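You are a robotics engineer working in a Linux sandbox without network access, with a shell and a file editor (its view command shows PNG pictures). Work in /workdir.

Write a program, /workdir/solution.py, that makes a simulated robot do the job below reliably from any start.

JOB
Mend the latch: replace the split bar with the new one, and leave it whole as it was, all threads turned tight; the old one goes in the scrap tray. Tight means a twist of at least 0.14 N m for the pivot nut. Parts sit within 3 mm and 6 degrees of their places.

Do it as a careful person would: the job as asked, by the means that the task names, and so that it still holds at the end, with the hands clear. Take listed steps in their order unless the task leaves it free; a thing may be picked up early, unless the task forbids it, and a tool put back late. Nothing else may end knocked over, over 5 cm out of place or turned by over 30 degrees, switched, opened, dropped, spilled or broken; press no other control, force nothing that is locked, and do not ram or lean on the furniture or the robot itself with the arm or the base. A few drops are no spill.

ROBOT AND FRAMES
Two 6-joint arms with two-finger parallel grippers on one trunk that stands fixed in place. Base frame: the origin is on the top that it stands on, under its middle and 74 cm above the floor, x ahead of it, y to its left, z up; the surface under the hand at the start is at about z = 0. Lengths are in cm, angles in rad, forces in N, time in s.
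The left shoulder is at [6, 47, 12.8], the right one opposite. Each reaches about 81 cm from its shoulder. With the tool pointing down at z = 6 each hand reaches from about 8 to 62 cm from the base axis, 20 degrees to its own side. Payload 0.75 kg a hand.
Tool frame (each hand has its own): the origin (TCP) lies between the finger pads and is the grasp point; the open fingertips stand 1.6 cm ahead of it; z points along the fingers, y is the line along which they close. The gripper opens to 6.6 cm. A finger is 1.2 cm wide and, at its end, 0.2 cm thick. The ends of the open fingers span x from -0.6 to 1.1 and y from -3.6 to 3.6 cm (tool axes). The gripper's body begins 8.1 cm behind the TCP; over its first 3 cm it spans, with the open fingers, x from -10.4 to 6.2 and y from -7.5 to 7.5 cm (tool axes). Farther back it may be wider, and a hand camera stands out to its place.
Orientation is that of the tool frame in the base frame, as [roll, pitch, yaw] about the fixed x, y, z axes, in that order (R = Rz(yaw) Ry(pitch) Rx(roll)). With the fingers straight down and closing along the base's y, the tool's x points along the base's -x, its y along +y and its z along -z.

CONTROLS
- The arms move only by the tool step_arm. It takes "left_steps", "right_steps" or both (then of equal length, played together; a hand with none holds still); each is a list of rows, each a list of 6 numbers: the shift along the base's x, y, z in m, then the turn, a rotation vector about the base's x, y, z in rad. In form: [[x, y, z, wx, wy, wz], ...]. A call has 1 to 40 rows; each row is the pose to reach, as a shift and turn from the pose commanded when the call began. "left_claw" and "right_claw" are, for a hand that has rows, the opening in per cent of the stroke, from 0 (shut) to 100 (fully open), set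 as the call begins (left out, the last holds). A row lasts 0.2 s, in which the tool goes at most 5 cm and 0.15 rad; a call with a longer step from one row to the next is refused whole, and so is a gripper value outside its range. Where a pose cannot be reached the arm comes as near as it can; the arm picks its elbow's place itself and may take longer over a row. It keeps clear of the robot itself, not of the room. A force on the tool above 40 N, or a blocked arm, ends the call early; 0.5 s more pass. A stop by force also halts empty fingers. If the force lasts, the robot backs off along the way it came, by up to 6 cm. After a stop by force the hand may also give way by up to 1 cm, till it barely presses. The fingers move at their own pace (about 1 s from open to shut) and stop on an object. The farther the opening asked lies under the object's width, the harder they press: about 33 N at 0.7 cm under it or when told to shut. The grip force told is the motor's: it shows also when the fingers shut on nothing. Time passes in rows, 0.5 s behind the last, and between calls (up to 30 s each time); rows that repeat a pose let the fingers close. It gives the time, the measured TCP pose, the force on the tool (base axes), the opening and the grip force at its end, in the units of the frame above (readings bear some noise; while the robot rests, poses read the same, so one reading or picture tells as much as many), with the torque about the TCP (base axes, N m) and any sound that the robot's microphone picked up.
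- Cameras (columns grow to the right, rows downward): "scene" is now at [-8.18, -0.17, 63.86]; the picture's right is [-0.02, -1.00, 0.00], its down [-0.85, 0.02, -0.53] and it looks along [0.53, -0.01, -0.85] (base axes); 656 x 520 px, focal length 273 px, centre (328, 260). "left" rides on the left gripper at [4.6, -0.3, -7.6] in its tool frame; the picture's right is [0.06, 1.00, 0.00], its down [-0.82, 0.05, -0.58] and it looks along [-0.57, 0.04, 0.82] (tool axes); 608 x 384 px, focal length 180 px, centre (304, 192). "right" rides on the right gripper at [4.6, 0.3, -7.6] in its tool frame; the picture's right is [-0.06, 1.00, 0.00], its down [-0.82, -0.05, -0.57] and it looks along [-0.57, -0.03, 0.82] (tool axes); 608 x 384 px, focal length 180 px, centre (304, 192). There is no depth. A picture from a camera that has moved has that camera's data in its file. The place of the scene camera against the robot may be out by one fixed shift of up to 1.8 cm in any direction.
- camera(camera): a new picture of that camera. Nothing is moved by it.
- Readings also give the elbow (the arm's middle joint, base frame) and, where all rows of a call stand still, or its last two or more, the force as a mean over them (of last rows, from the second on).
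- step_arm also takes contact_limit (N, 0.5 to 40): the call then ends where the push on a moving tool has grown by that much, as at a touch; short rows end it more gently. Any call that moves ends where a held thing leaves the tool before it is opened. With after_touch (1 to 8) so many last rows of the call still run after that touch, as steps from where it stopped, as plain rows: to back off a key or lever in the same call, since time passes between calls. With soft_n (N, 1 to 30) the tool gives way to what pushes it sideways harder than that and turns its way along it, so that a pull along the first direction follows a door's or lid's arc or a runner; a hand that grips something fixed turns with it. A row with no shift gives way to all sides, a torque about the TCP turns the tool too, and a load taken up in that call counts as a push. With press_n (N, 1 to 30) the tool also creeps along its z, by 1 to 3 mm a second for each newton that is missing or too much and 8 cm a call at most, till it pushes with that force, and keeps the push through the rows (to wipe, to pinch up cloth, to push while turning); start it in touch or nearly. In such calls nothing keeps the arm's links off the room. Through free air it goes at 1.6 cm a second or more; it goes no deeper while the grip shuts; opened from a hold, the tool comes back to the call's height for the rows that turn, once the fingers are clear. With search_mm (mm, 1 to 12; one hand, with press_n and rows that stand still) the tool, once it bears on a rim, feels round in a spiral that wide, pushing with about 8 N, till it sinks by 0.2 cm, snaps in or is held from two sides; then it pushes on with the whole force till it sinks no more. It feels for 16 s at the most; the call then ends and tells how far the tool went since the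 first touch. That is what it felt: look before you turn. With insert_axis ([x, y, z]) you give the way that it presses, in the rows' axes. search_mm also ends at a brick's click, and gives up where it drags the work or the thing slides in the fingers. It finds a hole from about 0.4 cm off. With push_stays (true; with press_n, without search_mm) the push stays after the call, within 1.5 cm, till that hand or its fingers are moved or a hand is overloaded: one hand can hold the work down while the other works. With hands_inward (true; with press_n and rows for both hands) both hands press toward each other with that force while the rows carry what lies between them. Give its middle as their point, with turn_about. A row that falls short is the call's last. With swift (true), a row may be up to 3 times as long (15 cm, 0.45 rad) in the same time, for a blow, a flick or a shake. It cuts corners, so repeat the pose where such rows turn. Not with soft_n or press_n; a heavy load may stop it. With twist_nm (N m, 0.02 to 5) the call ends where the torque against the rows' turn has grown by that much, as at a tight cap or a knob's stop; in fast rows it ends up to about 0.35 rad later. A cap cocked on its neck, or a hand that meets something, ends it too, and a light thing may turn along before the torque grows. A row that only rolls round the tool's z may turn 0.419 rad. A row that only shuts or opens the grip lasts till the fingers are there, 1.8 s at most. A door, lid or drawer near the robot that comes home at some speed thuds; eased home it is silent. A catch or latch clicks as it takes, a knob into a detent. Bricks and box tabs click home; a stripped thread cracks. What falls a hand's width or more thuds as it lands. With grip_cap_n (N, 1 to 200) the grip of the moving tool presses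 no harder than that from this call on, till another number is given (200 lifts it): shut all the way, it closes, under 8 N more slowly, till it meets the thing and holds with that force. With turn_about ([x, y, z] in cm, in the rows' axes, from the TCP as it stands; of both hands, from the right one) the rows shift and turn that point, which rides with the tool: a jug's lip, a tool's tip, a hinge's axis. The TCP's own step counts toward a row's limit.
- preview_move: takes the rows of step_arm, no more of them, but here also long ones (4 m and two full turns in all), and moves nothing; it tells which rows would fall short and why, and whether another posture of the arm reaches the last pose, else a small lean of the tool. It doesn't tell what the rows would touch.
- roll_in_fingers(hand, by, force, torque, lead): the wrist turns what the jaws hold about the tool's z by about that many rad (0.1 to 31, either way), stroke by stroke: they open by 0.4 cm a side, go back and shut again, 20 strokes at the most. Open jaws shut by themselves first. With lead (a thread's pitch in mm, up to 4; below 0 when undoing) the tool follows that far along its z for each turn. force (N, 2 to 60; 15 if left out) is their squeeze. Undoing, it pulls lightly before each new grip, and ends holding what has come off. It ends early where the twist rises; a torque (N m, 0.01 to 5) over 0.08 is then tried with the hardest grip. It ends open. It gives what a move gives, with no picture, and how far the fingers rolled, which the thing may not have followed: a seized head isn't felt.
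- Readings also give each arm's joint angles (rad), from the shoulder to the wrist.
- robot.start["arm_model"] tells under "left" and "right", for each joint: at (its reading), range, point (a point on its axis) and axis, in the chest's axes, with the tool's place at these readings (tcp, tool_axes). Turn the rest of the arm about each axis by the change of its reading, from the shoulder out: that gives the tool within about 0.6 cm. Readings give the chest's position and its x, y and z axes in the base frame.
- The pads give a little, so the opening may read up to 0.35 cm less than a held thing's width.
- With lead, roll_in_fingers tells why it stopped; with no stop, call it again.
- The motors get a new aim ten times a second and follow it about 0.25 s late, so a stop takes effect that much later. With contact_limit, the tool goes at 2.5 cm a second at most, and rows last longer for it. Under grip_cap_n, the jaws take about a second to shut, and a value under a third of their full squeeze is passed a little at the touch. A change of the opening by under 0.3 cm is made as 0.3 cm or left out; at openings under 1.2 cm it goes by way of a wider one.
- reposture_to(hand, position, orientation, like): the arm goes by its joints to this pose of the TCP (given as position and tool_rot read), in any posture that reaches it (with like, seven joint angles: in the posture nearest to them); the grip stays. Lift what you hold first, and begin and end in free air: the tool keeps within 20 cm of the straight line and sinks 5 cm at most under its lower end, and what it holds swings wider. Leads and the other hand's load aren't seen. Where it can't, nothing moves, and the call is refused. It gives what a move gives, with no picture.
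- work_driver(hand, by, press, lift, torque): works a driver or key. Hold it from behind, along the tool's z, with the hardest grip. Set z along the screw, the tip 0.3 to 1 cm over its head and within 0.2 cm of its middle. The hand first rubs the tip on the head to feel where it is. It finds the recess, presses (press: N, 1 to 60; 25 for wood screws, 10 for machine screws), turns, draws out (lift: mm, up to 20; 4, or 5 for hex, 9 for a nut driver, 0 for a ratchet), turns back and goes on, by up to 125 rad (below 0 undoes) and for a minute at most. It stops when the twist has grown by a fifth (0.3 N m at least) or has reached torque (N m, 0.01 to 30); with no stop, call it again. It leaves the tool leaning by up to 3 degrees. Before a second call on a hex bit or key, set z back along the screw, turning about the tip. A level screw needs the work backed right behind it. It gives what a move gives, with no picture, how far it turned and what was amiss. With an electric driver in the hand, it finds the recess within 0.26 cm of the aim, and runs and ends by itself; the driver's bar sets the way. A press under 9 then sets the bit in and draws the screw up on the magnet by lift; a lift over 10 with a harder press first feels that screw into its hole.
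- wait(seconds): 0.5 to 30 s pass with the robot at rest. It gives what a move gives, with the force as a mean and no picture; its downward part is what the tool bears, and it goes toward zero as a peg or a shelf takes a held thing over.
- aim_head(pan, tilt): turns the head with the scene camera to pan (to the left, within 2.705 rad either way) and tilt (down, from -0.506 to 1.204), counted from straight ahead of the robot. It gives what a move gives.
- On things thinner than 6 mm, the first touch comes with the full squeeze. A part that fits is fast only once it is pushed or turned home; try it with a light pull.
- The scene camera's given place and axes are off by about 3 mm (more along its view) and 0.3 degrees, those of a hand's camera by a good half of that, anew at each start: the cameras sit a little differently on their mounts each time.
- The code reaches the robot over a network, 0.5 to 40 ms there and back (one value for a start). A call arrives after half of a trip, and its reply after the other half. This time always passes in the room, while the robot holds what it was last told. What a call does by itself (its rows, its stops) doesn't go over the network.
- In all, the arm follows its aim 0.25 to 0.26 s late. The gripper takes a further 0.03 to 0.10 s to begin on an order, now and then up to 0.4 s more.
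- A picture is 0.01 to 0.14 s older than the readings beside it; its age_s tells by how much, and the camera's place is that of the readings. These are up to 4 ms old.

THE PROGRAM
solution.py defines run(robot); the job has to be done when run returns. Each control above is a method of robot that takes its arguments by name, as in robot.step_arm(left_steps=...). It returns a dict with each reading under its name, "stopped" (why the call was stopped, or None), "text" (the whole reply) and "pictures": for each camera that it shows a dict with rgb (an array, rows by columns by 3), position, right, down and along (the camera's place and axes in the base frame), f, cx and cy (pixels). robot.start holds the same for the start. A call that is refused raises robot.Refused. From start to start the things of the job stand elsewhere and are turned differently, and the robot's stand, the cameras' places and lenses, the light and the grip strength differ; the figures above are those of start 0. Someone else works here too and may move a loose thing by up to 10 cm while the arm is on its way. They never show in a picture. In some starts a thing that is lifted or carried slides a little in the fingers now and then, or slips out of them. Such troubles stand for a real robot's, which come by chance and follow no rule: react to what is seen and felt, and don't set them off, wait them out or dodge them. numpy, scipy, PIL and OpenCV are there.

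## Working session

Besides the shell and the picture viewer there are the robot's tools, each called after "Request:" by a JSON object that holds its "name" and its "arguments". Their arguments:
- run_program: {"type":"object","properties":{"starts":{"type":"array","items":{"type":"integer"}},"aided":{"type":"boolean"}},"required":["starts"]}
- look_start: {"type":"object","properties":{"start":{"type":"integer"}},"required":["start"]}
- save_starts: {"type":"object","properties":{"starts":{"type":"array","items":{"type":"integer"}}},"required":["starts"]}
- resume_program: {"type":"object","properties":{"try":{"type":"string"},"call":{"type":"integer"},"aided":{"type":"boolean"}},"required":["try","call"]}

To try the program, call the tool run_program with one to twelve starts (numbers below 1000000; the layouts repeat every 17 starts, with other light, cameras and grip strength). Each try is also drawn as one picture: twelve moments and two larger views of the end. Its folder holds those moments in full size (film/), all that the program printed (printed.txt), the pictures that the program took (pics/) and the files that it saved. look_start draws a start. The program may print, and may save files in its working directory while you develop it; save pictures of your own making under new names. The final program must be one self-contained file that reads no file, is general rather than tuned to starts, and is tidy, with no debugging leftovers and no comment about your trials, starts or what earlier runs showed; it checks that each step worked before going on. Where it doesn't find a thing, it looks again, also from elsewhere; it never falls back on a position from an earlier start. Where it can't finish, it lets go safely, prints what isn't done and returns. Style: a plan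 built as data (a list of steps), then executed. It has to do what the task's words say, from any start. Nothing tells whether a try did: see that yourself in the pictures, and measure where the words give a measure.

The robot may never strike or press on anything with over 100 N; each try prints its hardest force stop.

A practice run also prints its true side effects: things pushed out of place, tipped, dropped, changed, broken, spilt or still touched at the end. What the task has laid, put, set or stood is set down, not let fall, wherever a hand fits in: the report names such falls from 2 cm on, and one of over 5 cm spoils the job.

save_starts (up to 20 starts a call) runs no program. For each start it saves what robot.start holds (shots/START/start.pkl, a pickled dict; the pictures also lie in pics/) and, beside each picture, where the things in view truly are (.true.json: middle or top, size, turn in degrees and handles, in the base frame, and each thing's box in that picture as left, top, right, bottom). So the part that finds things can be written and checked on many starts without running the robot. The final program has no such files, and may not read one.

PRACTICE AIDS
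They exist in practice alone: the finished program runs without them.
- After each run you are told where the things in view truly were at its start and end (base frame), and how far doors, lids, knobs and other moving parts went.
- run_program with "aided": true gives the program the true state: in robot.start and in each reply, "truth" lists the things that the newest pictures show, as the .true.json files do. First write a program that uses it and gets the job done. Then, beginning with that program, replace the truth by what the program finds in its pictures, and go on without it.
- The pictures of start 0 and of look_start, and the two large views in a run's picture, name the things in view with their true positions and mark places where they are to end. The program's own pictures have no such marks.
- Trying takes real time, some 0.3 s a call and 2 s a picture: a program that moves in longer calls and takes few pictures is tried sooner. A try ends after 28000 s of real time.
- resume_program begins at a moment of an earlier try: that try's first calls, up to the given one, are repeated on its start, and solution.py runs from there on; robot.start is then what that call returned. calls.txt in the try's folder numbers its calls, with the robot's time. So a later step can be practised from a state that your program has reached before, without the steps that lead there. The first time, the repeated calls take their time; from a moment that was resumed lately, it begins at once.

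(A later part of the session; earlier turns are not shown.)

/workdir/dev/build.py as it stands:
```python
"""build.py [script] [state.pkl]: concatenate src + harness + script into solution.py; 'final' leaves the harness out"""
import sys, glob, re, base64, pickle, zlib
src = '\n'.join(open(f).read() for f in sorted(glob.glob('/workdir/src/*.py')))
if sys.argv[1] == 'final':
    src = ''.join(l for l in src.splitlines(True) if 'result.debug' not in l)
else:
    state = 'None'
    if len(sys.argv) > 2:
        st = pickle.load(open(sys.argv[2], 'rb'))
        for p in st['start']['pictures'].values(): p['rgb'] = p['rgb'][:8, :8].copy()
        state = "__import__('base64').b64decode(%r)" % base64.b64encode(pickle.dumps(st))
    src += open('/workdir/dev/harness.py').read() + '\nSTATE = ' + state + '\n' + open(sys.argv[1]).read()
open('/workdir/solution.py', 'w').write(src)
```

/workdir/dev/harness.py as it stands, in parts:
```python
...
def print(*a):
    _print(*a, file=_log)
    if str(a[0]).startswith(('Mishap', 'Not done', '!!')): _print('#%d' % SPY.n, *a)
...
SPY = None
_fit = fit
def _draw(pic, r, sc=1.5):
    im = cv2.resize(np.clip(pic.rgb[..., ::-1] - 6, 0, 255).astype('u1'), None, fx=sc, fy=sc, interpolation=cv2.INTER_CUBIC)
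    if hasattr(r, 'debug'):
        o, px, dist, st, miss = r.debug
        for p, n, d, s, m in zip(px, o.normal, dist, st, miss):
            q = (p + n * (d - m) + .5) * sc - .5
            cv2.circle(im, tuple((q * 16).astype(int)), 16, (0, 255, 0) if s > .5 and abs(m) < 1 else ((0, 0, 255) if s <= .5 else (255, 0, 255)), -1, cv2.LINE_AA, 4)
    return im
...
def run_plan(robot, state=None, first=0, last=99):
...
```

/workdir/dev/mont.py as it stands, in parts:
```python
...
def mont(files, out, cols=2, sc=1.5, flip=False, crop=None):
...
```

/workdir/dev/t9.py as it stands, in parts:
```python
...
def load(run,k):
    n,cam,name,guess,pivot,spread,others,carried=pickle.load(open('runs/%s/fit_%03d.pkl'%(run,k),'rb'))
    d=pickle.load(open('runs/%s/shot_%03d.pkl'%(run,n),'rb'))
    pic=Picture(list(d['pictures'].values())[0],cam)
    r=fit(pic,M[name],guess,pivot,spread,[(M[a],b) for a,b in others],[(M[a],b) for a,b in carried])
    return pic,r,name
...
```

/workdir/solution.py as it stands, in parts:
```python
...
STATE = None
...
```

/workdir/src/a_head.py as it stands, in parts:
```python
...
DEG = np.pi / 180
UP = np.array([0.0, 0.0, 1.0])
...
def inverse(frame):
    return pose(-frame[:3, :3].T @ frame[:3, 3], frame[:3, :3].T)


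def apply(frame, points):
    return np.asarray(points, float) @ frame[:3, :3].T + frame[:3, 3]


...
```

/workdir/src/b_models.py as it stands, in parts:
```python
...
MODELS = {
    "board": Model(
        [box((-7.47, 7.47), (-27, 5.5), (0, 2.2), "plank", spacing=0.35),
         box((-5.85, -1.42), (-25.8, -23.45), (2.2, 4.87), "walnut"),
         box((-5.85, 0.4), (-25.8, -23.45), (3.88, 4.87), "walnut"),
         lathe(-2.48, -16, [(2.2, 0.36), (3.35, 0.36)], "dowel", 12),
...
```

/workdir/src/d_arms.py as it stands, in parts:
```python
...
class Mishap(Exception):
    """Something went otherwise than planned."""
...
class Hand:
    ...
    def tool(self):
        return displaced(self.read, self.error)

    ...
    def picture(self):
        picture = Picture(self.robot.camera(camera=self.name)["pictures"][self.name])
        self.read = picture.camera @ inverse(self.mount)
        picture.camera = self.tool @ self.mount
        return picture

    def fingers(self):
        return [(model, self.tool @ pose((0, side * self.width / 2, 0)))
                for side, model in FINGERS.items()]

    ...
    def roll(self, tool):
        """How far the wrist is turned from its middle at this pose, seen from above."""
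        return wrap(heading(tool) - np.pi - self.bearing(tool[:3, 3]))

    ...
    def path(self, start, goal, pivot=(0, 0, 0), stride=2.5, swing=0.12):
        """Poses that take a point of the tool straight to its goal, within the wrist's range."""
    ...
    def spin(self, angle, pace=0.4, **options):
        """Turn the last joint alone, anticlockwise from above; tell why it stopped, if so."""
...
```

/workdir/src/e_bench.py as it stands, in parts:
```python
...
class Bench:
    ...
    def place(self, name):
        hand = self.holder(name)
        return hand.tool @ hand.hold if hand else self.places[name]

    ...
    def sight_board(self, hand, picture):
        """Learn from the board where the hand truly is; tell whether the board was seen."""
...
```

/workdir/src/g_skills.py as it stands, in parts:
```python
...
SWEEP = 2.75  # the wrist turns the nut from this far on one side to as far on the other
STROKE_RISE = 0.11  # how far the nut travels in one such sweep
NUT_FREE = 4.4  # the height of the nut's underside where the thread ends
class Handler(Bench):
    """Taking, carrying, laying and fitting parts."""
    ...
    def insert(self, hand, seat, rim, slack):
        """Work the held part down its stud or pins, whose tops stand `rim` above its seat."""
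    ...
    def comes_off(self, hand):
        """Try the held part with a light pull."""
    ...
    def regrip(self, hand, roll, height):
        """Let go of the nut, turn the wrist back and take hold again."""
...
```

```bash
cd /workdir && cat > dev/n1.py <<'EOF'
def peek(b, hand, tag):
    pic = hand.picture()
    guess = hand.tool @ hand.hold
    r = _fit(pic, MODELS['nut'], guess, hand.tool, (0.7, 0.3, 0.5, 1*DEG, 1*DEG, 1*DEG), hand.fingers())
    loc = inverse(hand.tool) @ r.pose
    err0 = hand.error.copy()
    ok = b.sight_board(hand, pic)
    stud = apply(inverse(hand.tool), b.places['board'][:3, 3] + UP * 6)
    print('PEEK', tag, 'roll %.2f w %.2f' % (hand.roll(hand.tool), hand.width), 'nut in tool', loc[:3, 3], 'sup %.2f' % r.support, 'board', ok, 'stud in tool', stud, 'up in tool', hand.tool[2, :2] / DEG, 'err', hand.error[:3], hand.error[3:] / DEG, 'read', hand.read[:3, 3])
    cv2.imwrite('peek_%03d.jpg' % SPY.n, _draw(pic, r))
    hand.error = err0
def unscrew(self, hand):
    height = self.place("nut")[2, 3]
    for _ in range(14):
        peek(self, hand, 'grasped')
        angle = SWEEP - hand.roll(hand.tool)
        hand.spin(angle / 2)
        peek(self, hand, 'half   ')
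        hand.spin(angle / 2)
        peek(self, hand, 'spun   ')
        height = min(height + STROKE_RISE * angle / (2 * SWEEP), NUT_FREE)
        if height > NUT_FREE - 0.25 and self.comes_off(hand):
            return
        self.regrip(hand, -SWEEP, height)
    raise Mishap("the nut does not come off")
Handler.unscrew = unscrew
def run(robot):
    run_plan(robot, STATE, 0, 2)
EOF
python3 dev/build.py dev/n1.py
```

```text
(no output)
```

Request:
{"name": "run_program", "arguments": {"starts": [6,14,18,15], "aided": true}}

```text
start 6: the program ran to its end; ended at 150 s after 117 calls; force stops 0; side effects: none; picture: runs/025_start6/film.png
truly, at the start (base frame, cm): new bar middle [12.5, -20.9, 2.0], turned -33.0 degrees; latch staple middle [38.3, -18.0, 3.6], turned -90.0 degrees; latch keeper middle [34.9, -26.6, 3.6], turned -90.0 degrees; pivot nut middle [37.7, -2.0, 4.9], turned -90.0 degrees; split bar middle [37.7, -14.0, 4.2], turned -90.0 degrees; latch scrap top [36.7, -42.0, 0.4], turned -90.0 degrees; scrap tray middle [36.7, -42.0, 1.5], turned -90.0 degrees; drum clamp plate middle [24.4, 54.8, 2.2], turned -90.0 degrees; setting plate middle [24.4, 60.0, 2.1], turned -90.0 degrees; shoe spring middle [26.3, 32.9, 1.4], turned -90.0 degrees; shoe spring middle [22.5, 32.9, 1.4], turned -90.0 degrees; front shoe middle [24.4, 27.1, 2.5], turned -90.0 degrees
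truly, at the end (base frame, cm): new bar middle [12.5, -20.9, 2.0], turned -33.0 degrees; latch staple middle [38.3, -18.0, 3.6], turned -90.0 degrees; latch keeper middle [34.9, -26.6, 3.6], turned -90.0 degrees; pivot nut middle [33.2, 0.5, 3.5], turned 148.0 degrees; split bar middle [37.7, -14.0, 4.2], turned -90.0 degrees; front shoe middle [24.4, 27.1, 2.5], turned -90.0 degrees; shoe spring middle [22.5, 32.9, 1.4], turned -90.0 degrees; shoe spring middle [26.3, 32.9, 1.4], turned -90.0 degrees; latch leaflet middle [57.5, -7.8, 13.3], turned -93.0 degrees; drum clamp plate middle [24.4, 54.8, 2.2], turned -90.0 degrees; setting plate middle [24.4, 60.0, 2.1], turned -90.0 degrees; scrap tray middle [36.7, -42.0, 1.5], turned -90.0 degrees
ALL DONE ['', '']

start 14: the program ran to its end; ended at 506 s after 304 calls; force stops 0; side effects: latch nut is still touched; picture: runs/025_start14/film.png
truly, at the start (base frame, cm): new bar middle [20.4, 3.8, 2.0], turned 69.0 degrees; latch staple middle [38.3, 2.0, 3.6], turned -90.0 degrees; latch keeper middle [35.0, -6.6, 3.6], turned -90.0 degrees; pivot nut middle [37.7, 18.0, 4.9], turned -90.0 degrees; split bar middle [37.7, 6.0, 4.2], turned -90.0 degrees; latch scrap top [36.7, -22.0, 0.4], turned -90.0 degrees; scrap tray middle [36.7, -22.0, 1.5], turned -90.0 degrees; latch leaflet middle [59.1, 6.7, 13.3], turned -94.0 degrees; front shoe middle [24.4, 47.1, 2.5], turned -90.0 degrees
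truly, at the end (base frame, cm): new bar middle [20.4, 3.8, 2.0], turned 69.0 degrees; latch staple middle [38.3, 2.0, 3.6], turned -90.0 degrees; latch keeper middle [35.0, -6.6, 3.6], turned -90.0 degrees; pivot nut middle [25.1, 34.1, 24.3], turned 22.0 degrees; split bar middle [37.7, 6.0, 4.2], turned -90.0 degrees; latch scrap top [36.7, -22.0, 0.4], turned -90.0 degrees; scrap tray middle [36.7, -22.0, 1.5], turned -90.0 degrees; front shoe middle [24.4, 47.1, 2.5], turned -90.0 degrees; shoe spring middle [26.3, 52.9, 1.4], turned -90.0 degrees; shoe spring middle [22.5, 52.9, 1.4], turned -90.0 degrees; latch leaflet middle [59.1, 6.7, 13.3], turned -94.0 degrees
.6 18.1] -> [24.8 34.  25. ] tilt 3
#187 !! nut went [24.8 34.  25. ] -> [19.6 19.5 18.6] tilt 2
#190 !! nut went [19.6 19.5 18.6] -> [25.  33.8 24.4] tilt 3
#193 !! nut went [25.  33.8 24.4] -> [40.5 25.7 18.6] tilt 1
#196 !! nut went [40.5 25.7 18.6] -> [25.1 34.1 24.4] tilt 3
#196 Mishap: the nut is nowhere to be seen
#199 !! nut went [25.1 34.1 24.4] -> [35.7 15.8 18.2] tilt 2
#202 !! nut went [35.7 15.8 18.2] -> [24.9 33.9 24.3] tilt 2
#208 !! nut went [24.9 34.  24.2] -> [32.   4.5 17.8] tilt 1
#211 !! nut went [32.   4.5 17.8] -> [25.  34.  24.6] tilt 2
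#214 !! nut went [25.  34.  24.6] -> [19.5 19.5 18.6] tilt 2
#217 !! nut went [19.5 19.5 18.6] -> [24.8 33.9 24.4] tilt 2
#220 !! nut went [24.8 33.9 24.4] -> [40.2 25.8 18.7] tilt 1
#223 !! nut went [40.2 25.8 18.7] -> [25.2 34.  24.5] tilt 3
#223 Mishap: the nut is nowhere to be seen
#226 !! nut went [25.2 34.  24.5] -> [35.6 15.9 18. ] tilt 1
#229 !! nut went [35.6 15.9 18. ] -> [24.9 34.1 24.2] tilt 2
#235 !! nut went [24.9 34.1 24.2] -> [31.7  4.4 18.3] tilt 1
#238 !! nut went [31.7  4.4 18.3] -> [24.8 33.9 24.6] tilt 3
#241 !! nut went [24.8 33.9 24.6] -> [19.6 19.8 18.8] tilt 1
#244 !! nut went [19.6 19.8 18.8] -> [24.9 34.  24.3] tilt 2
#247 !! nut went [24.9 34.  24.3] -> [40.1 25.6 18.7] tilt 1
#250 !! nut went [40.1 25.6 18.7] -> [24.9 34.3 24.4] tilt 3
#250 Mishap: the nut is nowhere to be seen
#253 !! nut went [24.9 34.3 24.4] -> [35.6 15.5 18.3] tilt 2
#256 !! nut went [35.6 15.5 18.3] -> [25.  34.  24.6] tilt 2
#262 !! nut went [25.  34.1 24.5] -> [31.8  4.7 17.9] tilt 1
#265 !! nut went [31.8  4.7 17.9] -> [24.9 34.1 25.1] tilt 3
#268 !! nut went [24.9 34.1 25.1] -> [19.5 19.6 18.6] tilt 2
#271 !! nut went [19.5 19.6 18.6] -> [24.7 33.8 24.4] tilt 2
#274 !! nut went [24.7 33.8 24.4] -> [40.1 25.7 18.6] tilt 1
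#277 !! nut went [40.1 25.7 18.6] -> [25.1 34.  24.6] tilt 3
#277 Mishap: the nut is nowhere to be seen
#280 !! nut went [25.1 34.  24.6] -> [35.6 15.9 18.1] tilt 1
#283 !! nut went [35.6 15.9 18.1] -> [24.7 33.9 24.4] tilt 2
#289 !! nut went [24.6 34.  24.3] -> [31.7  4.5 18.3] tilt 1
#292 !! nut went [31.7  4.5 18.3] -> [24.8 34.  24.7] tilt 2
#295 !! nut went [24.8 34.  24.7] -> [19.6 19.8 18.8] tilt 1
#298 !! nut went [19.6 19.8 18.8] -> [24.9 34.  24.5] tilt 2
#301 !! nut went [24.9 34.  24.5] -> [40.2 25.6 18.7] tilt 1
#304 !! nut went [40.2 25.6 18.7] -> [25.1 34.1 24.3] tilt 3
#304 Mishap: the nut is nowhere to be seen
#304 Not done unscrew the pivot nut and lay it aside

start 18: the program ran to its end; ended at 152 s after 119 calls; force stops 0; side effects: none; picture: runs/025_start18/film.png
truly, at the start (base frame, cm): new bar middle [14.8, 13.3, 2.0], turned 68.0 degrees; latch staple middle [38.3, 2.0, 3.6], turned -90.0 degrees; latch keeper middle [35.0, -6.6, 3.6], turned -90.0 degrees; pivot nut middle [37.7, 18.0, 4.9], turned -90.0 degrees; split bar middle [37.7, 6.0, 4.2], turned -90.0 degrees; latch scrap top [36.7, -22.0, 0.4], turned -90.0 degrees; scrap tray middle [36.7, -22.0, 1.5], turned -90.0 degrees; latch leaflet middle [58.7, 12.2, 13.3], turned -90.0 degrees; front shoe middle [24.4, 47.1, 2.5], turned -90.0 degrees; shoe spring middle [26.3, 52.9, 1.4], turned -90.0 degrees; shoe spring middle [22.5, 52.9, 1.4], turned -90.0 degrees
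truly, at the end (base frame, cm): new bar middle [14.8, 13.3, 2.0], turned 68.0 degrees; latch staple middle [38.3, 2.0, 3.6], turned -90.0 degrees; latch keeper middle [35.0, -6.6, 3.6], turned -90.0 degrees; pivot nut middle [33.4, 20.4, 3.5], turned -24.0 degrees; split bar middle [37.7, 6.0, 4.2], turned -90.0 degrees; latch scrap top [36.7, -22.0, 0.4], turned -90.0 degrees; latch leaflet middle [58.7, 12.2, 13.3], turned -90.0 degrees; front shoe middle [24.4, 47.1, 2.5], turned -90.0 degrees; scrap tray middle [36.7, -22.0, 1.5], turned -90.0 degrees; shoe spring middle [26.3, 52.9, 1.4], turned -90.0 degrees; shoe spring middle [22.5, 52.9, 1.4], turned -90.0 degrees
ALL DONE ['', '']

start 15: the program ran to its end; ended at 148 s after 118 calls; force stops 0; side effects: none; picture: runs/025_start15/film.png
truly, at the start (base frame, cm): new bar middle [18.9, 12.7, 2.0], turned -54.0 degrees; latch staple middle [38.3, 2.0, 3.6], turned -90.0 degrees; latch keeper middle [34.9, -6.6, 3.6], turned -90.0 degrees; pivot nut middle [37.7, 18.0, 4.9], turned -90.0 degrees; split bar middle [37.7, 6.0, 4.2], turned -90.0 degrees; latch scrap top [36.7, -22.0, 0.4], turned -90.0 degrees; scrap tray middle [36.7, -22.0, 1.5], turned -90.0 degrees; latch leaflet middle [57.0, 14.6, 13.3], turned -89.0 degrees; front shoe middle [24.4, 47.1, 2.5], turned -90.0 degrees; shoe spring middle [26.3, 52.9, 1.4], turned -90.0 degrees; shoe spring middle [22.5, 52.9, 1.4], turned -90.0 degrees
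truly, at the end (base frame, cm): new bar middle [18.9, 12.7, 2.0], turned -54.0 degrees; latch staple middle [38.3, 2.0, 3.6], turned -90.0 degrees; latch keeper middle [34.9, -6.6, 3.6], turned -90.0 degrees; pivot nut middle [33.2, 20.3, 3.5], turned 7.0 degrees; split bar middle [37.7, 6.0, 4.2], turned -90.0 degrees; latch scrap top [36.7, -22.0, 0.4], turned -90.0 degrees; latch leaflet middle [57.0, 14.6, 13.3], turned -89.0 degrees; front shoe middle [24.4, 47.1, 2.5], turned -90.0 degrees; scrap tray middle [36.7, -22.0, 1.5], turned -90.0 degrees; shoe spring middle [26.3, 52.9, 1.4], turned -90.0 degrees; shoe spring middle [22.5, 52.9, 1.4], turned -90.0 degrees
ALL DONE ['', '']
```

```bash
cd /workdir && for s in 6 14; do echo == $s; grep -hE "^PEEK|^Mishap" runs/025_start$s/log.txt | sed -E 's/ +/ /g' | cut -c1-210 | head -30; done
```

```text
== 6
PEEK grasped roll -0.95 w 3.08 nut in tool [-0.22 -0.02 2.54] sup 0.72 board True stud in tool [-0.16 -0.02 0.2 ] up in tool [ 0.18 -0.02] err [ 0.42 0.35 -0.04] [-0.97 -1.25 -0.33] read [37.43 -2.17 6.24]
PEEK half roll 0.87 w 3.08 nut in tool [-0.18 -0.02 2.55] sup 0.82 board True stud in tool [-0.2 0.08 0.24] up in tool [-0.05 0.69] err [ 0.3 0.31 -0.05] [-0.83 -1.07 -1.43] read [37.83 -2.32 6.28]
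PEEK spun roll 2.71 w 3.08 nut in tool [-0.15 0.04 2.49] sup 0.76 board True stud in tool [-0.18 0.02 0.29] up in tool [ 0.01 -0.48] err [ 0.3 0.15 -0.03] [-0.68 -1.52 -1.45] read [37.85 -1.88 6.32]
PEEK grasped roll -2.76 w 3.08 nut in tool [0.16 0.01 2.48] sup 0.70 board True stud in tool [0.14 0.02 0.26] up in tool [0.51 0.01] err [ 0.36 0.18 -0.04] [-0.73 -1.39 -0.38] read [37.59 -2.15 6.3 ]
PEEK half roll -0.02 w 3.08 nut in tool [ 0.16 -0.02 2.47] sup 0.73 board True stud in tool [ 0.12 -0.01 0.33] up in tool [-0.94 -0.03] err [ 0.3 0.37 -0.02] [-1.02 -1.59 -0.9 ] read [37.77 -2.11 6.35]
PEEK spun roll 2.72 w 3.08 nut in tool [0.14 0.04 2.45] sup 0.79 board True stud in tool [0.15 0.02 0.34] up in tool [ 1.15 -0.6 ] err [0.26 0.13 0. ] [-0.65 -1.52 -1.51] read [37.6 -2.03 6.33]
PEEK grasped roll -2.75 w 3.08 nut in tool [-0.02 -0.01 2.27] sup 0.65 board True stud in tool [-0.06 0.02 0.17] up in tool [0.16 0.18] err [ 0.39 0.18 -0.04] [-0.72 -1.42 -0.43] read [37.6 -1.94 6.21]
PEEK half roll -0.03 w 3.01 nut in tool [-0.22 -0.01 2.36] sup 0.82 board True stud in tool [-0.15 0.01 0.21] up in tool [ 1.71 -0.44] err [0.3 0.35 0.01] [-1.02 -1.66 -1.37] read [37.62 -2.31 6.2 ]
PEEK spun roll 2.73 w 3.01 nut in tool [-0.07 0.01 2.22] sup 0.76 board True stud in tool [-0.15 0.04 0.19] up in tool [-2.96 0.57] err [0.29 0.15 0. ] [-0.66 -1.61 -0.92] read [37.82 -1.87 6.18]
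PEEK grasped roll -2.75 w 3.04 nut in tool [0.01 0.01 2.34] sup 0.72 board True stud in tool [-0.01 0.02 0.26] up in tool [ 0.26 -0.07] err [ 0.38 0.16 -0.04] [-0.75 -1.38 -0.39] read [37.6 -1.98 6.31]
PEEK half roll -0.01 w 3.04 nut in tool [-0.03 -0.04 2.39] sup 0.75 board True stud in tool [ 0. -0.01 0.35] up in tool [ 0.7 -0.48] err [ 0.27 0.39 -0.01] [-1.01 -1.65 -0.77] read [37.72 -2.21 6.36]
PEEK spun roll 2.73 w 3.04 nut in tool [0.06 0. 2.26] sup 0.72 board True stud in tool [0. 0.03 0.37] up in tool [-1.29 0.67] err [ 0.31 0.15 -0.02] [-0.68 -1.61 -1.04] read [37.68 -1.95 6.38]
PEEK grasped roll -2.75 w 2.97 nut in tool [-0.07 0.01 2.48] sup 0.71 board True stud in tool [-0.08 0.02 0.55] up in tool [0.94 0.07] err [ 0.37 0.15 -0.03] [-0.73 -1.38 -0.4 ] read [37.63 -1.92 6.58]
PEEK half roll -0.03 w 2.97 nut in tool [-0.09 -0.03 2.53] sup 0.75 board True stud in tool [-0.08 0. 0.63] up in tool [-0.08 0.19] err [ 0.31 0.38 -0.03] [-1.06 -1.57 -1.41] read [37.65 -2.28 6.66]
PEEK spun roll 2.72 w 2.97 nut in tool [-0.05 0.03 2.51] sup 0.67 board True stud in tool [-0.07 0.02 0.71] up in tool [-0.64 -0.57] err [ 0.29 0.14 -0.02] [-0.72 -1.49 -1.46] read [37.77 -1.92 6.73]
PEEK grasped roll -2.75 w 3.04 nut in tool [0.22 0. 2.29] sup 0.65 board True stud in tool [0.17 0.01 0.49] up in tool [ 0.25 -0.03] err [ 0.38 0.18 -0.03] [-0.72 -1.29 -0.41] read [37.58 -2.18 6.53]
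PEEK half roll -0.03 w 3.04 nut in tool [ 0.18 -0.03 2.35] sup 0.67 board True stud in tool [ 0.19 -0.01 0.58] up in tool [ 0.46 -0.23] err [ 0.29 0.38 -0.02] [-1.04 -1.6 -1.41] read [37.82 -2.05 6.61]
PEEK spun roll 2.72 w 3.04 nut in tool [0.23 0.01 2.32] sup 0.72 board True stud in tool [0.19 0.02 0.61] up in tool [-1.07 0.18] err [ 0.28 0.13 -0.02] [-0.71 -1.54 -1.49] read [37.55 -2.04 6.63]
PEEK grasped roll -2.75 w 3.01 nut in tool [ 0.23 -0. 2.28] sup 0.67 board True stud in tool [0.19 0.01 0.57] up in tool [0.25 0.2 ] err [ 0.41 0.16 -0.04] [-0.72 -1.36 -0.41] read [37.54 -2.18 6.61]
PEEK half roll -0.01 w 2.97 nut in tool [ 0.19 -0.02 2.33] sup 0.71 board True stud in tool [ 0.19 -0.01 0.66] up in tool [-0.15 -0.35] err [0.28 0.36 0.01] [-1.02 -1.61 -0.61] read [37.83 -2.03 6.65]
PEEK spun roll 2.72 w 3.01 nut in tool [0.21 0.01 2.33] sup 0.71 board True stud in tool [0.2 0.03 0.69] up in tool [-0.04 0.11] err [ 0.28 0.15 -0.02] [-0.67 -1.54 -1.75] read [37.54 -2.07 6.71]
PEEK grasped roll -2.75 w 3.04 nut in tool [-0.04 -0. 2.7 ] sup 0.72 board True stud in tool [-0.07 0.01 1.11] up in tool [0.51 0.21] err [ 0.37 0.16 -0.03] [-0.74 -1.4 -0.46] read [37.62 -1.93 7.13]
PEEK half roll -0.04 w 3.04 nut in tool [-0.05 -0.03 2.73] sup 0.76 board True stud in tool [-0. -0. 1.19] up in tool [ 0.86 -0.56] err [ 0.3 0.38 -0.02] [-1.06 -1.6 -1.95] read [37.7 -2.19 7.22]
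PEEK spun roll 2.72 w 3.04 nut in tool [0. 0.06 2.63] sup 0.71 board True stud in tool [-0.09 0.08 1.21] up in tool [-1.34 0.85] err [ 0.26 0.15 -0.01] [-0.67 -1.47 -1.61] read [37.79 -1.85 7.22]
== 14
PEEK grasped roll -0.04 w 3.46 nut in tool [-0.14 0.09 2.14] sup 0.70 board True stud in tool [-0.15 0.05 -0.19] up in tool [-0.29 -0.27] err [-0.86 0.35 0.23] [ 0.96 -0.73 -2.54] read [37.67 17.92 5.57]
PEEK half roll 1.33 w 3.46 nut in tool [-0.11 0.06 2.16] sup 0.70 board True stud in tool [-0.07 0.07 -0.16] up in tool [ 0.67 -0.66] err [-0.84 -0.11 0.26] [ 0.87 -0.61 -3.31] read [37.77 18.21 5.58]
PEEK spun roll 2.72 w 3.46 nut in tool [-0.11 0.08 2.14] sup 0.77 board True stud in tool [-0.05 0.08 -0.19] up in tool [1.53 0.65] err [-0.45 -0.18 0.22] [ 1.03 -1.03 -3.52] read [37.5 18.36 5.59]
PEEK grasped roll -2.75 w 3.11 nut in tool [-0.35 0.08 2.43] sup 0.81 board True stud in tool [-0.32 0.11 0.19] up in tool [0.81 1.66] err [-0.33 0.02 0.22] [ 1. -1.31 -2.54] read [37.62 18.18 5.97]
PEEK half roll -0.03 w 3.11 nut in tool [-0.37 0.1 2.37] sup 0.83 board True stud in tool [-0.4 0.02 0.15] up in tool [-0.74 -1.75] err [-0.84 0.34 0.19] [ 0.94 -0.84 -3.48] read [37.5 18.14 5.95]
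PEEK spun roll 2.71 w 3.11 nut in tool [-0.33 0.06 2.41] sup 0.86 board True stud in tool [-0.35 0.09 0.28] up in tool [-0.01 1.03] err [-0.45 -0.21 0.2 ] [ 0.88 -1.08 -3.48] read [37.62 18.13 6.08]
PEEK grasped roll -2.76 w 3.01 nut in tool [-0.69 0.07 2.29] sup 0.83 board True stud in tool [-0.64 0.07 0.14] up in tool [1.15 0.02] err [-0.32 -0. 0.23] [ 1. -1.28 -2.54] read [37.9 18.05 5.93]
PEEK half roll -0.01 w 3.01 nut in tool [-0.74 0.07 2.32] sup 0.76 board True stud in tool [-0.69 0.05 0.17] up in tool [0.69 0.29] err [-0.83 0.34 0.23] [ 0.95 -0.71 -3.14] read [37.25 18.3 5.95]
PEEK spun roll 2.73 w 3.01 nut in tool [-0.63 0.08 2.36] sup 0.90 board True stud in tool [-0.72 0.07 0.29] up in tool [-3.69 -0.14] err [-0.42 -0.2 0.19] [ 0.91 -0.82 -3.68] read [37.72 17.75 6.05]
PEEK grasped roll -2.75 w 3.01 nut in tool [-0.68 0.06 2.26] sup 0.77 board True stud in tool [-0.64 0.06 0.23] up in tool [ 0.78 -0.06] err [-0.29 -0. 0.23] [ 1. -1.3 -2.52] read [37.86 18.04 6.01]
PEEK half roll -0.02 w 2.97 nut in tool [-0.79 0.08 2.37] sup 0.74 board True stud in tool [-0.71 0.04 0.24] up in tool [ 1.25 -0.06] err [-0.84 0.36 0.22] [ 0.94 -0.76 -3.4 ] read [37.26 18.3 6.03]
PEEK spun roll 2.74 w 2.97 nut in tool [-0.71 0.05 2.33] sup 0.87 board True stud in tool [-0.74 0.05 0.34] up in tool [-2.35 0.17] err [-0.45 -0.2 0.2 ] [ 0.92 -0.98 -2.67] read [37.75 17.73 6.11]
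PEEK grasped roll -2.75 w 3.04 nut in tool [-0.47 0.06 2.41] sup 0.81 board True stud in tool [-0.45 0.06 0.49] up in tool [ 0.47 -0.23] err [-0.32 0. 0.24] [ 0.99 -1.3 -2.53] read [37.71 18.1 6.25]
PEEK half roll 0.00 w 3.04 nut in tool [-0.57 0.07 2.5 ] sup 0.81 board True stud in tool [-0.51 0.04 0.53] up in tool [1.34 0.43] err [-0.84 0.34 0.22] [ 0.96 -0.71 -2.67] read [37.4 18.17 6.33]
PEEK spun roll 2.74 w 3.04 nut in tool [-0.48 0.07 2.51] sup 0.89 board True stud in tool [-0.52 0.04 0.68] up in tool [-2.12 -0.35] err [-0.45 -0.19 0.21] [ 0.98 -0.98 -3.22] read [37.66 17.9 6.45]
PEEK grasped roll -2.76 w 3.04 nut in tool [-0.45 0.05 2.27] sup 0.76 board True stud in tool [-0.42 0.06 0.45] up in tool [ 0.74 -0.05] err [-0.33 0.03 0.25] [ 0.99 -1.32 -2.52] read [37.69 18.08 6.21]
PEEK half roll -0.02 w 3.04 nut in tool [-0.53 0.08 2.31] sup 0.78 board True stud in tool [-0.5 0.03 0.47] up in tool [ 0.92 -0.24] err [-0.84 0.37 0.23] [ 0.9 -0.73 -3.66] read [37.42 18.15 6.25]
PEEK spun roll 2.72 w 3.04 nut in tool [-0.46 0.05 2.33] sup 0.85 board True stud in tool [-0.51 0.06 0.58] up in tool [-2.25 0.8 ] err [-0.42 -0.2 0.21] [ 0.86 -0.88 -3.68] read [37.65 17.95 6.35]
PEEK grasped roll -2.75 w 3.04 nut in tool [-0.36 0.07 2.27] sup 0.86 board True stud in tool [-0.35 0.06 0.55] up in tool [ 0.16 -0.33] err [-0.31 -0. 0.22] [ 0.99 -1.3 -2.52] read [37.6 18.13 6.34]
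PEEK half roll -0.02 w 3.04 nut in tool [-0.47 0.08 2.35] sup 0.84 board True stud in tool [-0.4 0.04 0.59] up in tool [1.94 0.44] err [-0.82 0.35 0.23] [ 0.94 -0.71 -3.07] read [37.46 18.09 6.37]
PEEK spun roll 2.73 w 3.04 nut in tool [-0.39 0.07 2.29] sup 0.88 board True stud in tool [-0.44 0.05 0.67] up in tool [-3.33 -0.21] err [-0.43 -0.21 0.21] [ 0.85 -0.99 -3.45] read [37.61 17.99 6.43]
PEEK grasped roll -2.76 w 3.11 nut in tool [-0.31 0.05 2.18] sup 0.87 board True stud in tool [-0.31 0.06 0.62] up in tool [ 0.27 -0.46] err [-0.32 -0.01 0.24] [ 0.98 -1.3 -2.51] read [37.57 18.15 6.39]
PEEK half roll -0.03 w 3.04 nut in tool [-0.4 0.04 2.26] sup 0.79 board True stud in tool [-0.31 0.03 0.68] up in tool [1.77 1.14] err [-0.82 0.37 0.25] [ 0.87 -0.77 -3.6 ] read [37.53 18.01 6.44]
PEEK spun roll 2.74 w 3.01 nut in tool [-0.36 0.07 2.28] sup 0.88 board True stud in tool [-0.42 0.04 0.76] up in tool [-3.74 -0.9 ] err [-0.42 -0.21 0.2 ] [ 0.85 -0.88 -3.01] read [37.58 18. 6.53]
Mishap: the nut is not where it was
Mishap: the nut is nowhere to be seen
Mishap: the nut is nowhere to be seen
Mishap: the nut is nowhere to be seen
Mishap: the nut is nowhere to be seen
Mishap: the nut is nowhere to be seen
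```

View /workdir/runs/025_start14/film.png

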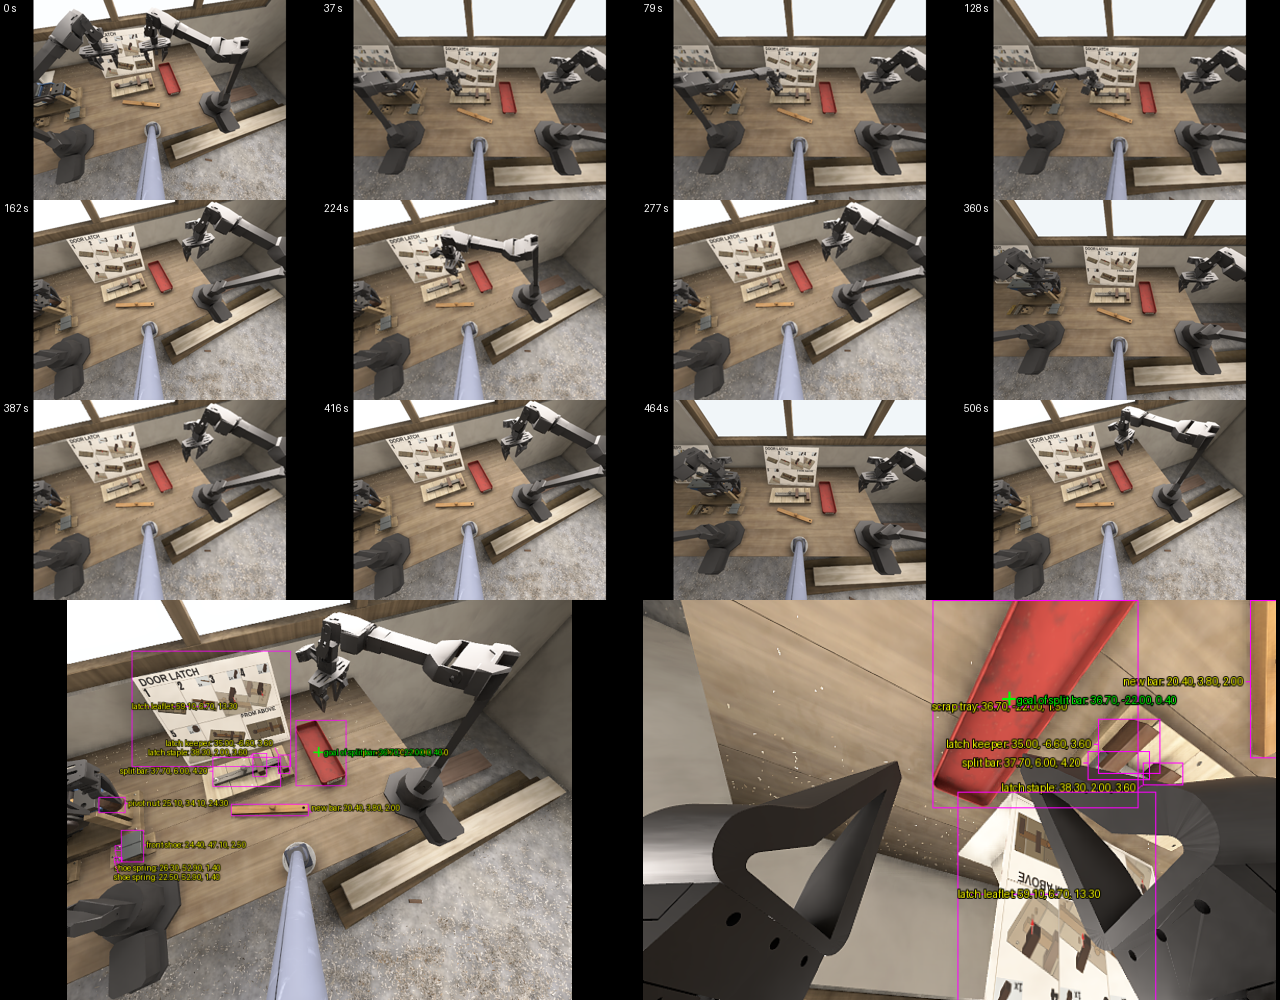

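```bash
cd /workdir && dev/l.py 025_start14 98 128 nut 200; ls runs/025_start14/fit_0[1-5]*.jpg | tail -22 | tr '\n' ' '; cat dev/mont.py
```

```text
#98 l t126 2x[0.15 -0.18 -0.54 0.01 0.01 -0.] p [37.51,18.02,6.97] r [3.112,-0.002,-0.323] F [-4.4,3.5,0.0] w 4.65
#99 l t127 2x[0.04 -0.43 -0.51 0.01 0 0.] p [37.71,17.85,6.43] r [3.116,0.007,-0.323] F [-3.5,4.0,0.3] w 4.65
#100 l t128 1x[0 0 0 0 0 0.] {claw: 0.0} p [37.71,17.98,6.38] r [3.124,0.01,-0.321] F [-5.7,6.3,-0.5] w 3.11
#101 camera left nut[37.7,18.0,5.6] y-180.0 t0
PEEK grasped roll -2.76 w 3.11 nut in tool [-0.31 0.05 2.18] sup 0.87 board True stud in tool [-0.31 0.06 0.62] up in tool [0.27 -0.46] err [-0.32 -0.01 0.24] [0.98 -1.3 -2.51] read [37.57 18.15 6.39]
#102 l t130 7x[0 0 0 0.01 0.06 2.75] p [37.59,18.05,6.47] r [3.142,-0.03,2.424] F [-7.1,7.6,2.1] w 3.04
#103 camera left nut[37.7,18.0,5.7] y-22.0 t1
PEEK half roll -0.03 w 3.04 nut in tool [-0.4 0.04 2.26] sup 0.79 board True stud in tool [-0.31 0.03 0.68] up in tool [1.77 1.14] err [-0.82 0.37 0.25] [0.87 -0.77 -3.6] read [37.53 18.01 6.44]
#104 l t133 7x[0 0 0 0.03 -0.03 2.75] p [37.64,17.83,6.53] r [3.136,0.057,-1.103] F [-3.5,5.3,0.4] w 3.01
#105 camera left nut[37.7,17.9,5.8] y136.0 t6
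PEEK spun roll 2.74 w 3.01 nut in tool [-0.36 0.07 2.28] sup 0.88 board True stud in tool [-0.42 0.04 0.76] up in tool [-3.74 -0.9] err [-0.42 -0.21 0.2] [0.85 -0.88 -3.01] read [37.58 18. 6.53]
#106 l t135 5x[0 0 0 0 0 0.] {'press_n': 4,'insert_axis': [0,0,1]} p [37.63,17.84,7.02] r [3.133,0.069,-1.094] F [-2.2,2.4,-2.7] w 3.01
#107 l t136 5x[0 0 0 0 0 0.] {'press_n': 4,'insert_axis': [0,0,1]} p [37.61,17.89,7.85] r [3.129,0.077,-1.095] F [0.4,0.1,-5.0] w 2.97
#108 camera left nut[37.6,18.0,7.1] y137.0 t7
   fit33 nut sup 0.80 ext 24 at [36.84 18.31 5.85] yaw 114.9 tilt 4.8
   fit34 nut sup 0.86 ext 23 at [36.82 18.33 5.82] yaw 114.9 tilt 4.8
#109 l t141 20x[-4.81 3.06 -0.85 -0.07 -0.01 -1.48] p [32.85,20.5,7.86] r [-3.14,-0.035,-2.574] F [4.8,-5.1,-1.5] w 2.97
#110 camera left nut[33.0,20.5,7.1] y51.0 t1
   fit36 nut sup 0.86 ext 23 at [32.28 20.77 5.85] yaw 30.0 tilt 1.0
#111 l t143 2x[0.09 -0.17 -1.35 0.02 0 -0.] p [33.13,20.6,7.13] r [-3.131,-0.021,-2.576] F [-0.2,1.5,2.0] w 2.97
#112 l t145 9x[-0.28 0.04 -4.12 0.01 0 0.] {'contact_limit': 8} p [33.01,20.64,4.29] r [3.142,-0.023,-2.575] F [-0.9,1.6,0.2] w 2.97 ["stopped in row 8 : the force on the tool changed by as much as wa
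#113 l t146 1x[0 0 0 0 0 0.] {claw: 71.21} p [32.85,20.78,4.3] r [3.129,-0.025,-2.574] F [0.4,0.4,0.8] w 4.69
#114 l t147 4x[0.21 -0.16 5.6 -0.01 -0.01 0.] p [32.95,20.67,9.06] r [3.13,-0.024,-2.571] F [-0.7,1.2,-4.2] w 4.69
#115 camera left nut[33.5,20.0,8.2] y51.0 t2
   fit38 nut sup 0.13 ext 5 at [32.35 20.66 2.2] yaw 29.9 tilt 0.0
   fit39 nut sup 0.30 ext 11 at [33.97 21.49 2.96] yaw 29.6 tilt 2.2
   fit40 nut sup 0.00 ext 0 at [35.15 1.9 0.] yaw 0.0 tilt 0.0
   fit41 nut sup 0.22 ext 3 at [28.14 12.34 -0.09] yaw 30.0 tilt 0.1
   fit42 nut sup 0.38 ext 8 at [27.68 13.13 2.13] yaw 30.2 tilt 0.0
   fit43 nut sup 0.22 ext 9 at [21.37 43.86 0.6] yaw 30.0 tilt 0.3
Mishap: the nut is not where it was
#116 l t149 2x[0.05 -0.02 1.74 0 0 0.] p [32.98,20.7,10.97] r [3.131,-0.019,-2.562] F [0.5,0.9,-3.4] w 4.69
#117 l t153 15x[3.92 -3.22 8.12 0 -0.03 -1.31] {claw: 100.0} p [36.81,17.13,19.75] r [-3.12,-0.003,2.407] F [-5.2,4.2,-2.3] w 6.58
!! nut went [33.5 20 8.2] -> [35.7 15.8 18.9] tilt 2
#118 camera left nut[35.7,15.8,18.9] y-23.0 t2
   fit45 nut sup 0.00 ext 0 at [53.6 -58.4 0.] yaw 0.0 tilt 0.0
   fit46 nut sup 0.00 ext 0 at [52.25 -56.15 0.] yaw 30.0 tilt 0.0
   fit47 nut sup 0.00 ext 0 at [17.6 -56.6 0.] yaw 0.0 tilt 0.0
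#119 l t156 9x[-12.24 18.61 5.33 -0.01 0.01 0.78] p [25.0,35.48,25.48] r [-3.11,0.0,-3.11] F [4.0,-2.5,1.0] w 6.58
#120 aim_head t157 {'pan': 0.0,'tilt': 1.0} p [23.65,-36.32,25.47] r [3.133,0.011,3.141] F [-0.4,-0.4,0.4] w 6.61
!! nut went [35.7 15.8 18.9] -> [25.2 33.8 24.7] tilt 3
#121 camera scene nut[25.2,33.8,24.7] y21.0 t3
   fit48 nut sup 0.42 ext 3 at [58.07 23.68 -0.01] yaw -0.0 tilt 0.0
   fit49 nut sup 0.63 ext 4 at [61.44 14.13 -0.01] yaw -150.0 tilt 0.0
   fit50 nut sup 0.40 ext 5 at [-0.16 -46.12 0.03] yaw -0.0 tilt 0.0
#122 aim_head t159 {'pan': 0.4,'tilt': 1.15} p [23.65,-36.32,25.47] r [3.133,0.011,3.141] F [-0.2,-0.2,0.0] w 6.61
#123 camera scene nut[25.2,33.8,24.7] y21.0 t3
   fit51 nut sup 0.45 ext 7 at [-0.02 -46.14 0.03] yaw 60.0 tilt 0.0
   fit52 nut sup 0.57 ext 4 at [61.71 13.73 0.01] yaw 30.0 tilt 0.0
   fit53 nut sup 0.29 ext 4 at [8.96 -44.63 -0.01] yaw 60.0 tilt 0.0
#124 aim_head t162 {'pan': -0.4,'tilt': 1.15} p [23.65,-36.32,25.47] r [3.133,0.011,3.141] F [0.3,0.4,-0.1] w 6.61
#125 camera scene nut[25.2,33.9,24.7] y21.0 t3
   fit54 nut sup 0.38 ext 4 at [58.15 24.07 -0.] yaw -0.0 tilt 0.0
   fit55 nut sup 0.34 ext 3 at [9.49 -43.78 0.02] yaw -0.0 tilt 0.0
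   fit56 nut sup 0.57 ext 6 at [2.29 -43.05 -0.] yaw 30.0 tilt 0.0
#126 l t165 13x[8.52 -30.38 -6.04 0.02 -0.01 -1.01] {claw: 100.0} p [33.46,5.52,18.77] r [-3.122,-0.014,2.181] F [-5.7,8.3,-3.4] w 6.58
!! nut went [25.2 33.9 24.7] -> [32. 4.4 17.9] tilt 1
#127 camera left nut[32.0,4.4,17.9] y-35.0 t1
   fit57 board sup 0.66 ext 132 at [36.93 18.28 0.08] yaw -0.2 tilt 0.3
   fit58 board sup 0.66 ext 132 at [36.93 18.28 0.08] yaw -0.2 tilt 0.3
   fit59 nut sup 0.25 ext 7 at [58.22 24.88 0.14] yaw 0.0 tilt 0.1
   fit60 nut sup 0.00 ext 0 at [0.5 -57.5 0.] yaw 60.0 tilt 0.0
   fit61 nut sup 0.29 ext 3 at [59.38 -49.26 -0.1] yaw -0.0 tilt 0.0
#128 l t169 11x[-8.75 30.63 5.56 0 0.02 1.] p [24.7,35.59,24.73] r [-3.126,-0.01,-3.115] F [3.1,-3.7,2.6] w 6.58
runs/025_start14/fit_038.jpg runs/025_start14/fit_039.jpg runs/025_start14/fit_040.jpg runs/025_start14/fit_041.jpg runs/025_start14/fit_042.jpg runs/025_start14/fit_043.jpg runs/025_start14/fit_044.jpg runs/025_start14/fit_045.jpg runs/025_start14/fit_046.jpg runs/025_start14/fit_047.jpg runs/025_start14/fit_048.jpg runs/025_start14/fit_049.jpg runs/025_start14/fit_050.jpg runs/025_start14/fit_051.jpg runs/025_start14/fit_052.jpg runs/025_start14/fit_053.jpg runs/025_start14/fit_054.jpg runs/025_start14/fit_055.jpg runs/025_start14/fit_056.jpg runs/025_start14/fit_057.jpg runs/025_start14/fit_058.jpg runs/025_start14/fit_059.jpg import sys, glob, cv2, numpy as np
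def mont(files, out, cols=2, sc=1.5, flip=False, crop=None):
    ims=[]
    for f in files:
        im=cv2.imread(f) if isinstance(f,str) else f
        if crop: im=im[crop[1]:crop[3],crop[0]:crop[2]]
        if flip: im=im[::-1,::-1]
        im=cv2.resize(np.ascontiguousarray(im),None,fx=sc,fy=sc,interpolation=cv2.INTER_CUBIC)
        if isinstance(f,str): cv2.putText(im,f.split('/')[-1],(5,18),0,0.6,(0,255,255),1)
        ims.append(im)
    H=max(i.shape[0] for i in ims); W=max(i.shape[1] for i in ims)
    ims=[np.pad(i,((0,H-i.shape[0]),(0,W-i.shape[1]),(0,0))) for i in ims]
    while len(ims)%cols: ims.append(ims[0]*0)
    cv2.imwrite(out,np.vstack([np.hstack(ims[i:i+cols]) for i in range(0,len(ims),cols)]))
```

```bash
cd /workdir && python3 - <<'EOF'
import sys,pickle; sys.path.insert(0,'dev')
from mont import *
ims=[]
for n in (110,115,118,127):
    d=pickle.load(open('runs/025_start14/shot_%03d.pkl'%n,'rb')); p=list(d['pictures'].values())[0]['rgb'][...,::-1]
    ims.append(p)
mont(ims,'v/a.png',2,2.0,crop=(140,60,470,340))
EOF
```

```text
(no output)
```

View /workdir/v/a.png

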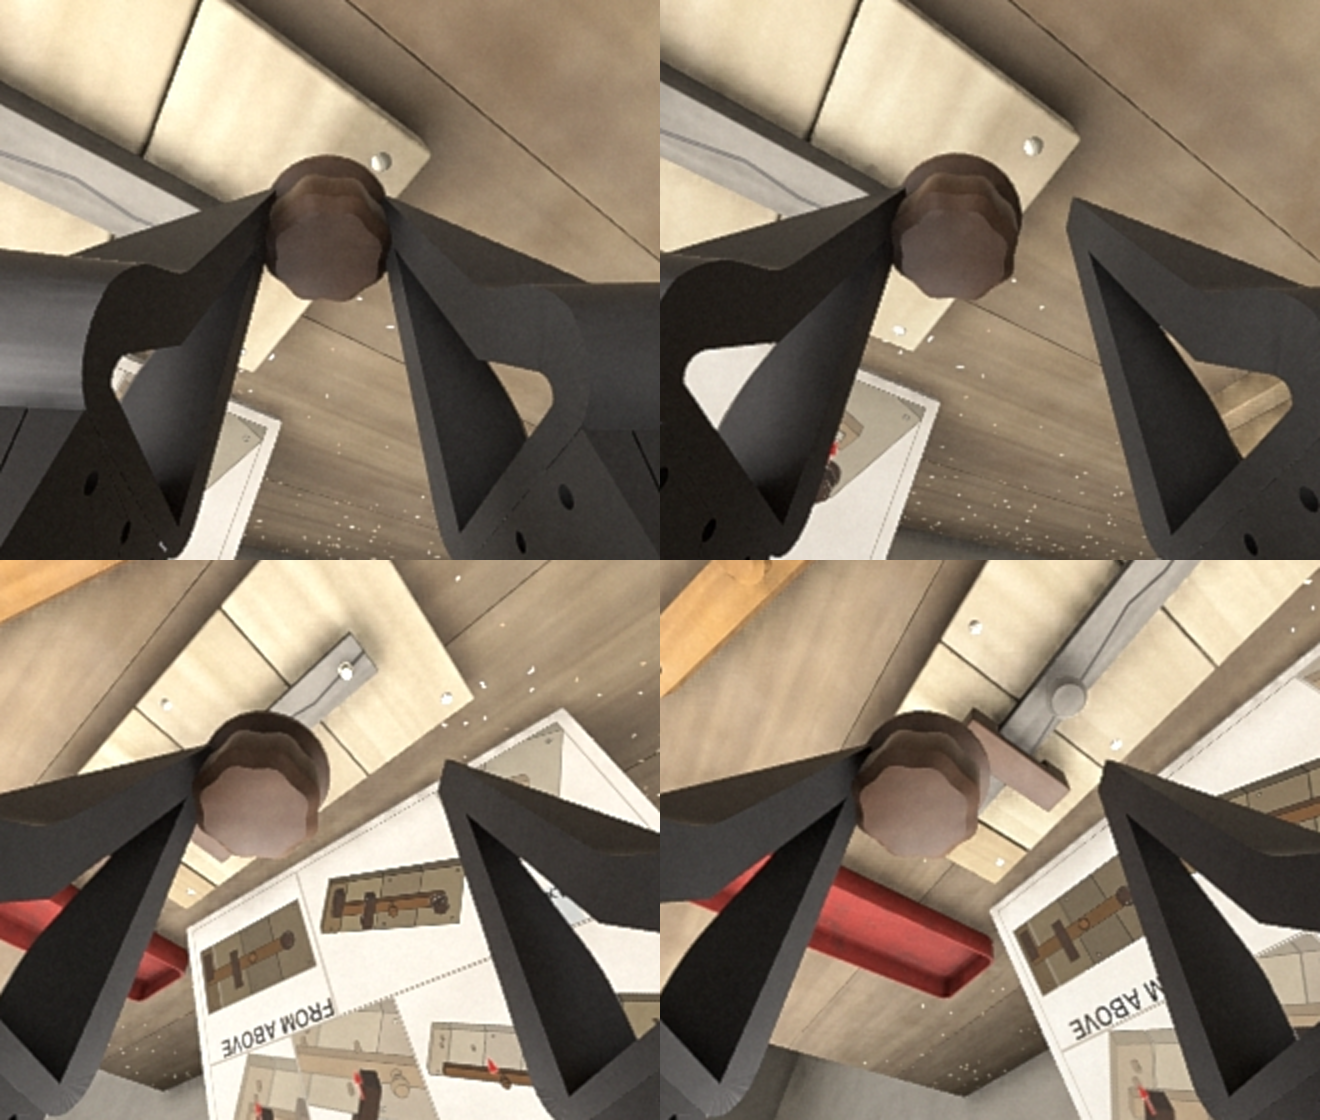

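```bash
cd /workdir && grep -E "camera (left|right)" runs/024_start6/log.txt | sed -n 3,9p | cut -c1-30; python3 - <<'EOF'
import sys,pickle,glob; sys.path.insert(0,'dev')
from mont import *
ims=[]
for f in sorted(glob.glob('runs/024_start6/shot_*.pkl')):
    d=pickle.load(open(f,'rb')); k=list(d['pictures'])[0]
    if k=='scene' or int(f[-7:-4])<78: continue
    t=[x for x in d['truth'] if x['name']=='pivot nut']
    if not t: continue
    t=t[0]; 
    if len(ims)==0: print(t)
    b=t['box']; cx,cy=int((b[0]+b[2])/2),int((b[1]+b[3])/2)
    p=np.pad(d['pictures'][k]['rgb'][...,::-1],((40,40),(40,40),(0,0)))
    ims.append(p[cy:cy+80,cx:cx+80])
    if len(ims)==6: break
mont(ims,'v/a.png',3,5.0)
EOF
```

```text
#81 camera right new bar[12.5,
#90 camera left new bar[12.5, 
#93 camera right new bar[12.5,
#96 camera left new bar[12.5, 
#99 camera right new bar[12.5,
#102 camera left new bar[12.5,
#105 camera right new bar[12.5
{'name': 'pivot nut', 'centre': [33.9, -4.2, 3.8], 'size': [3.6, 3.6, 2.5], 'yaw': 95.0, 'tilt': 93, 'foot_top_z': [1.4, 6.2]}Traceback (most recent call last):
  File "<stdin>", line 11, in <module>
KeyError: 'box'
```

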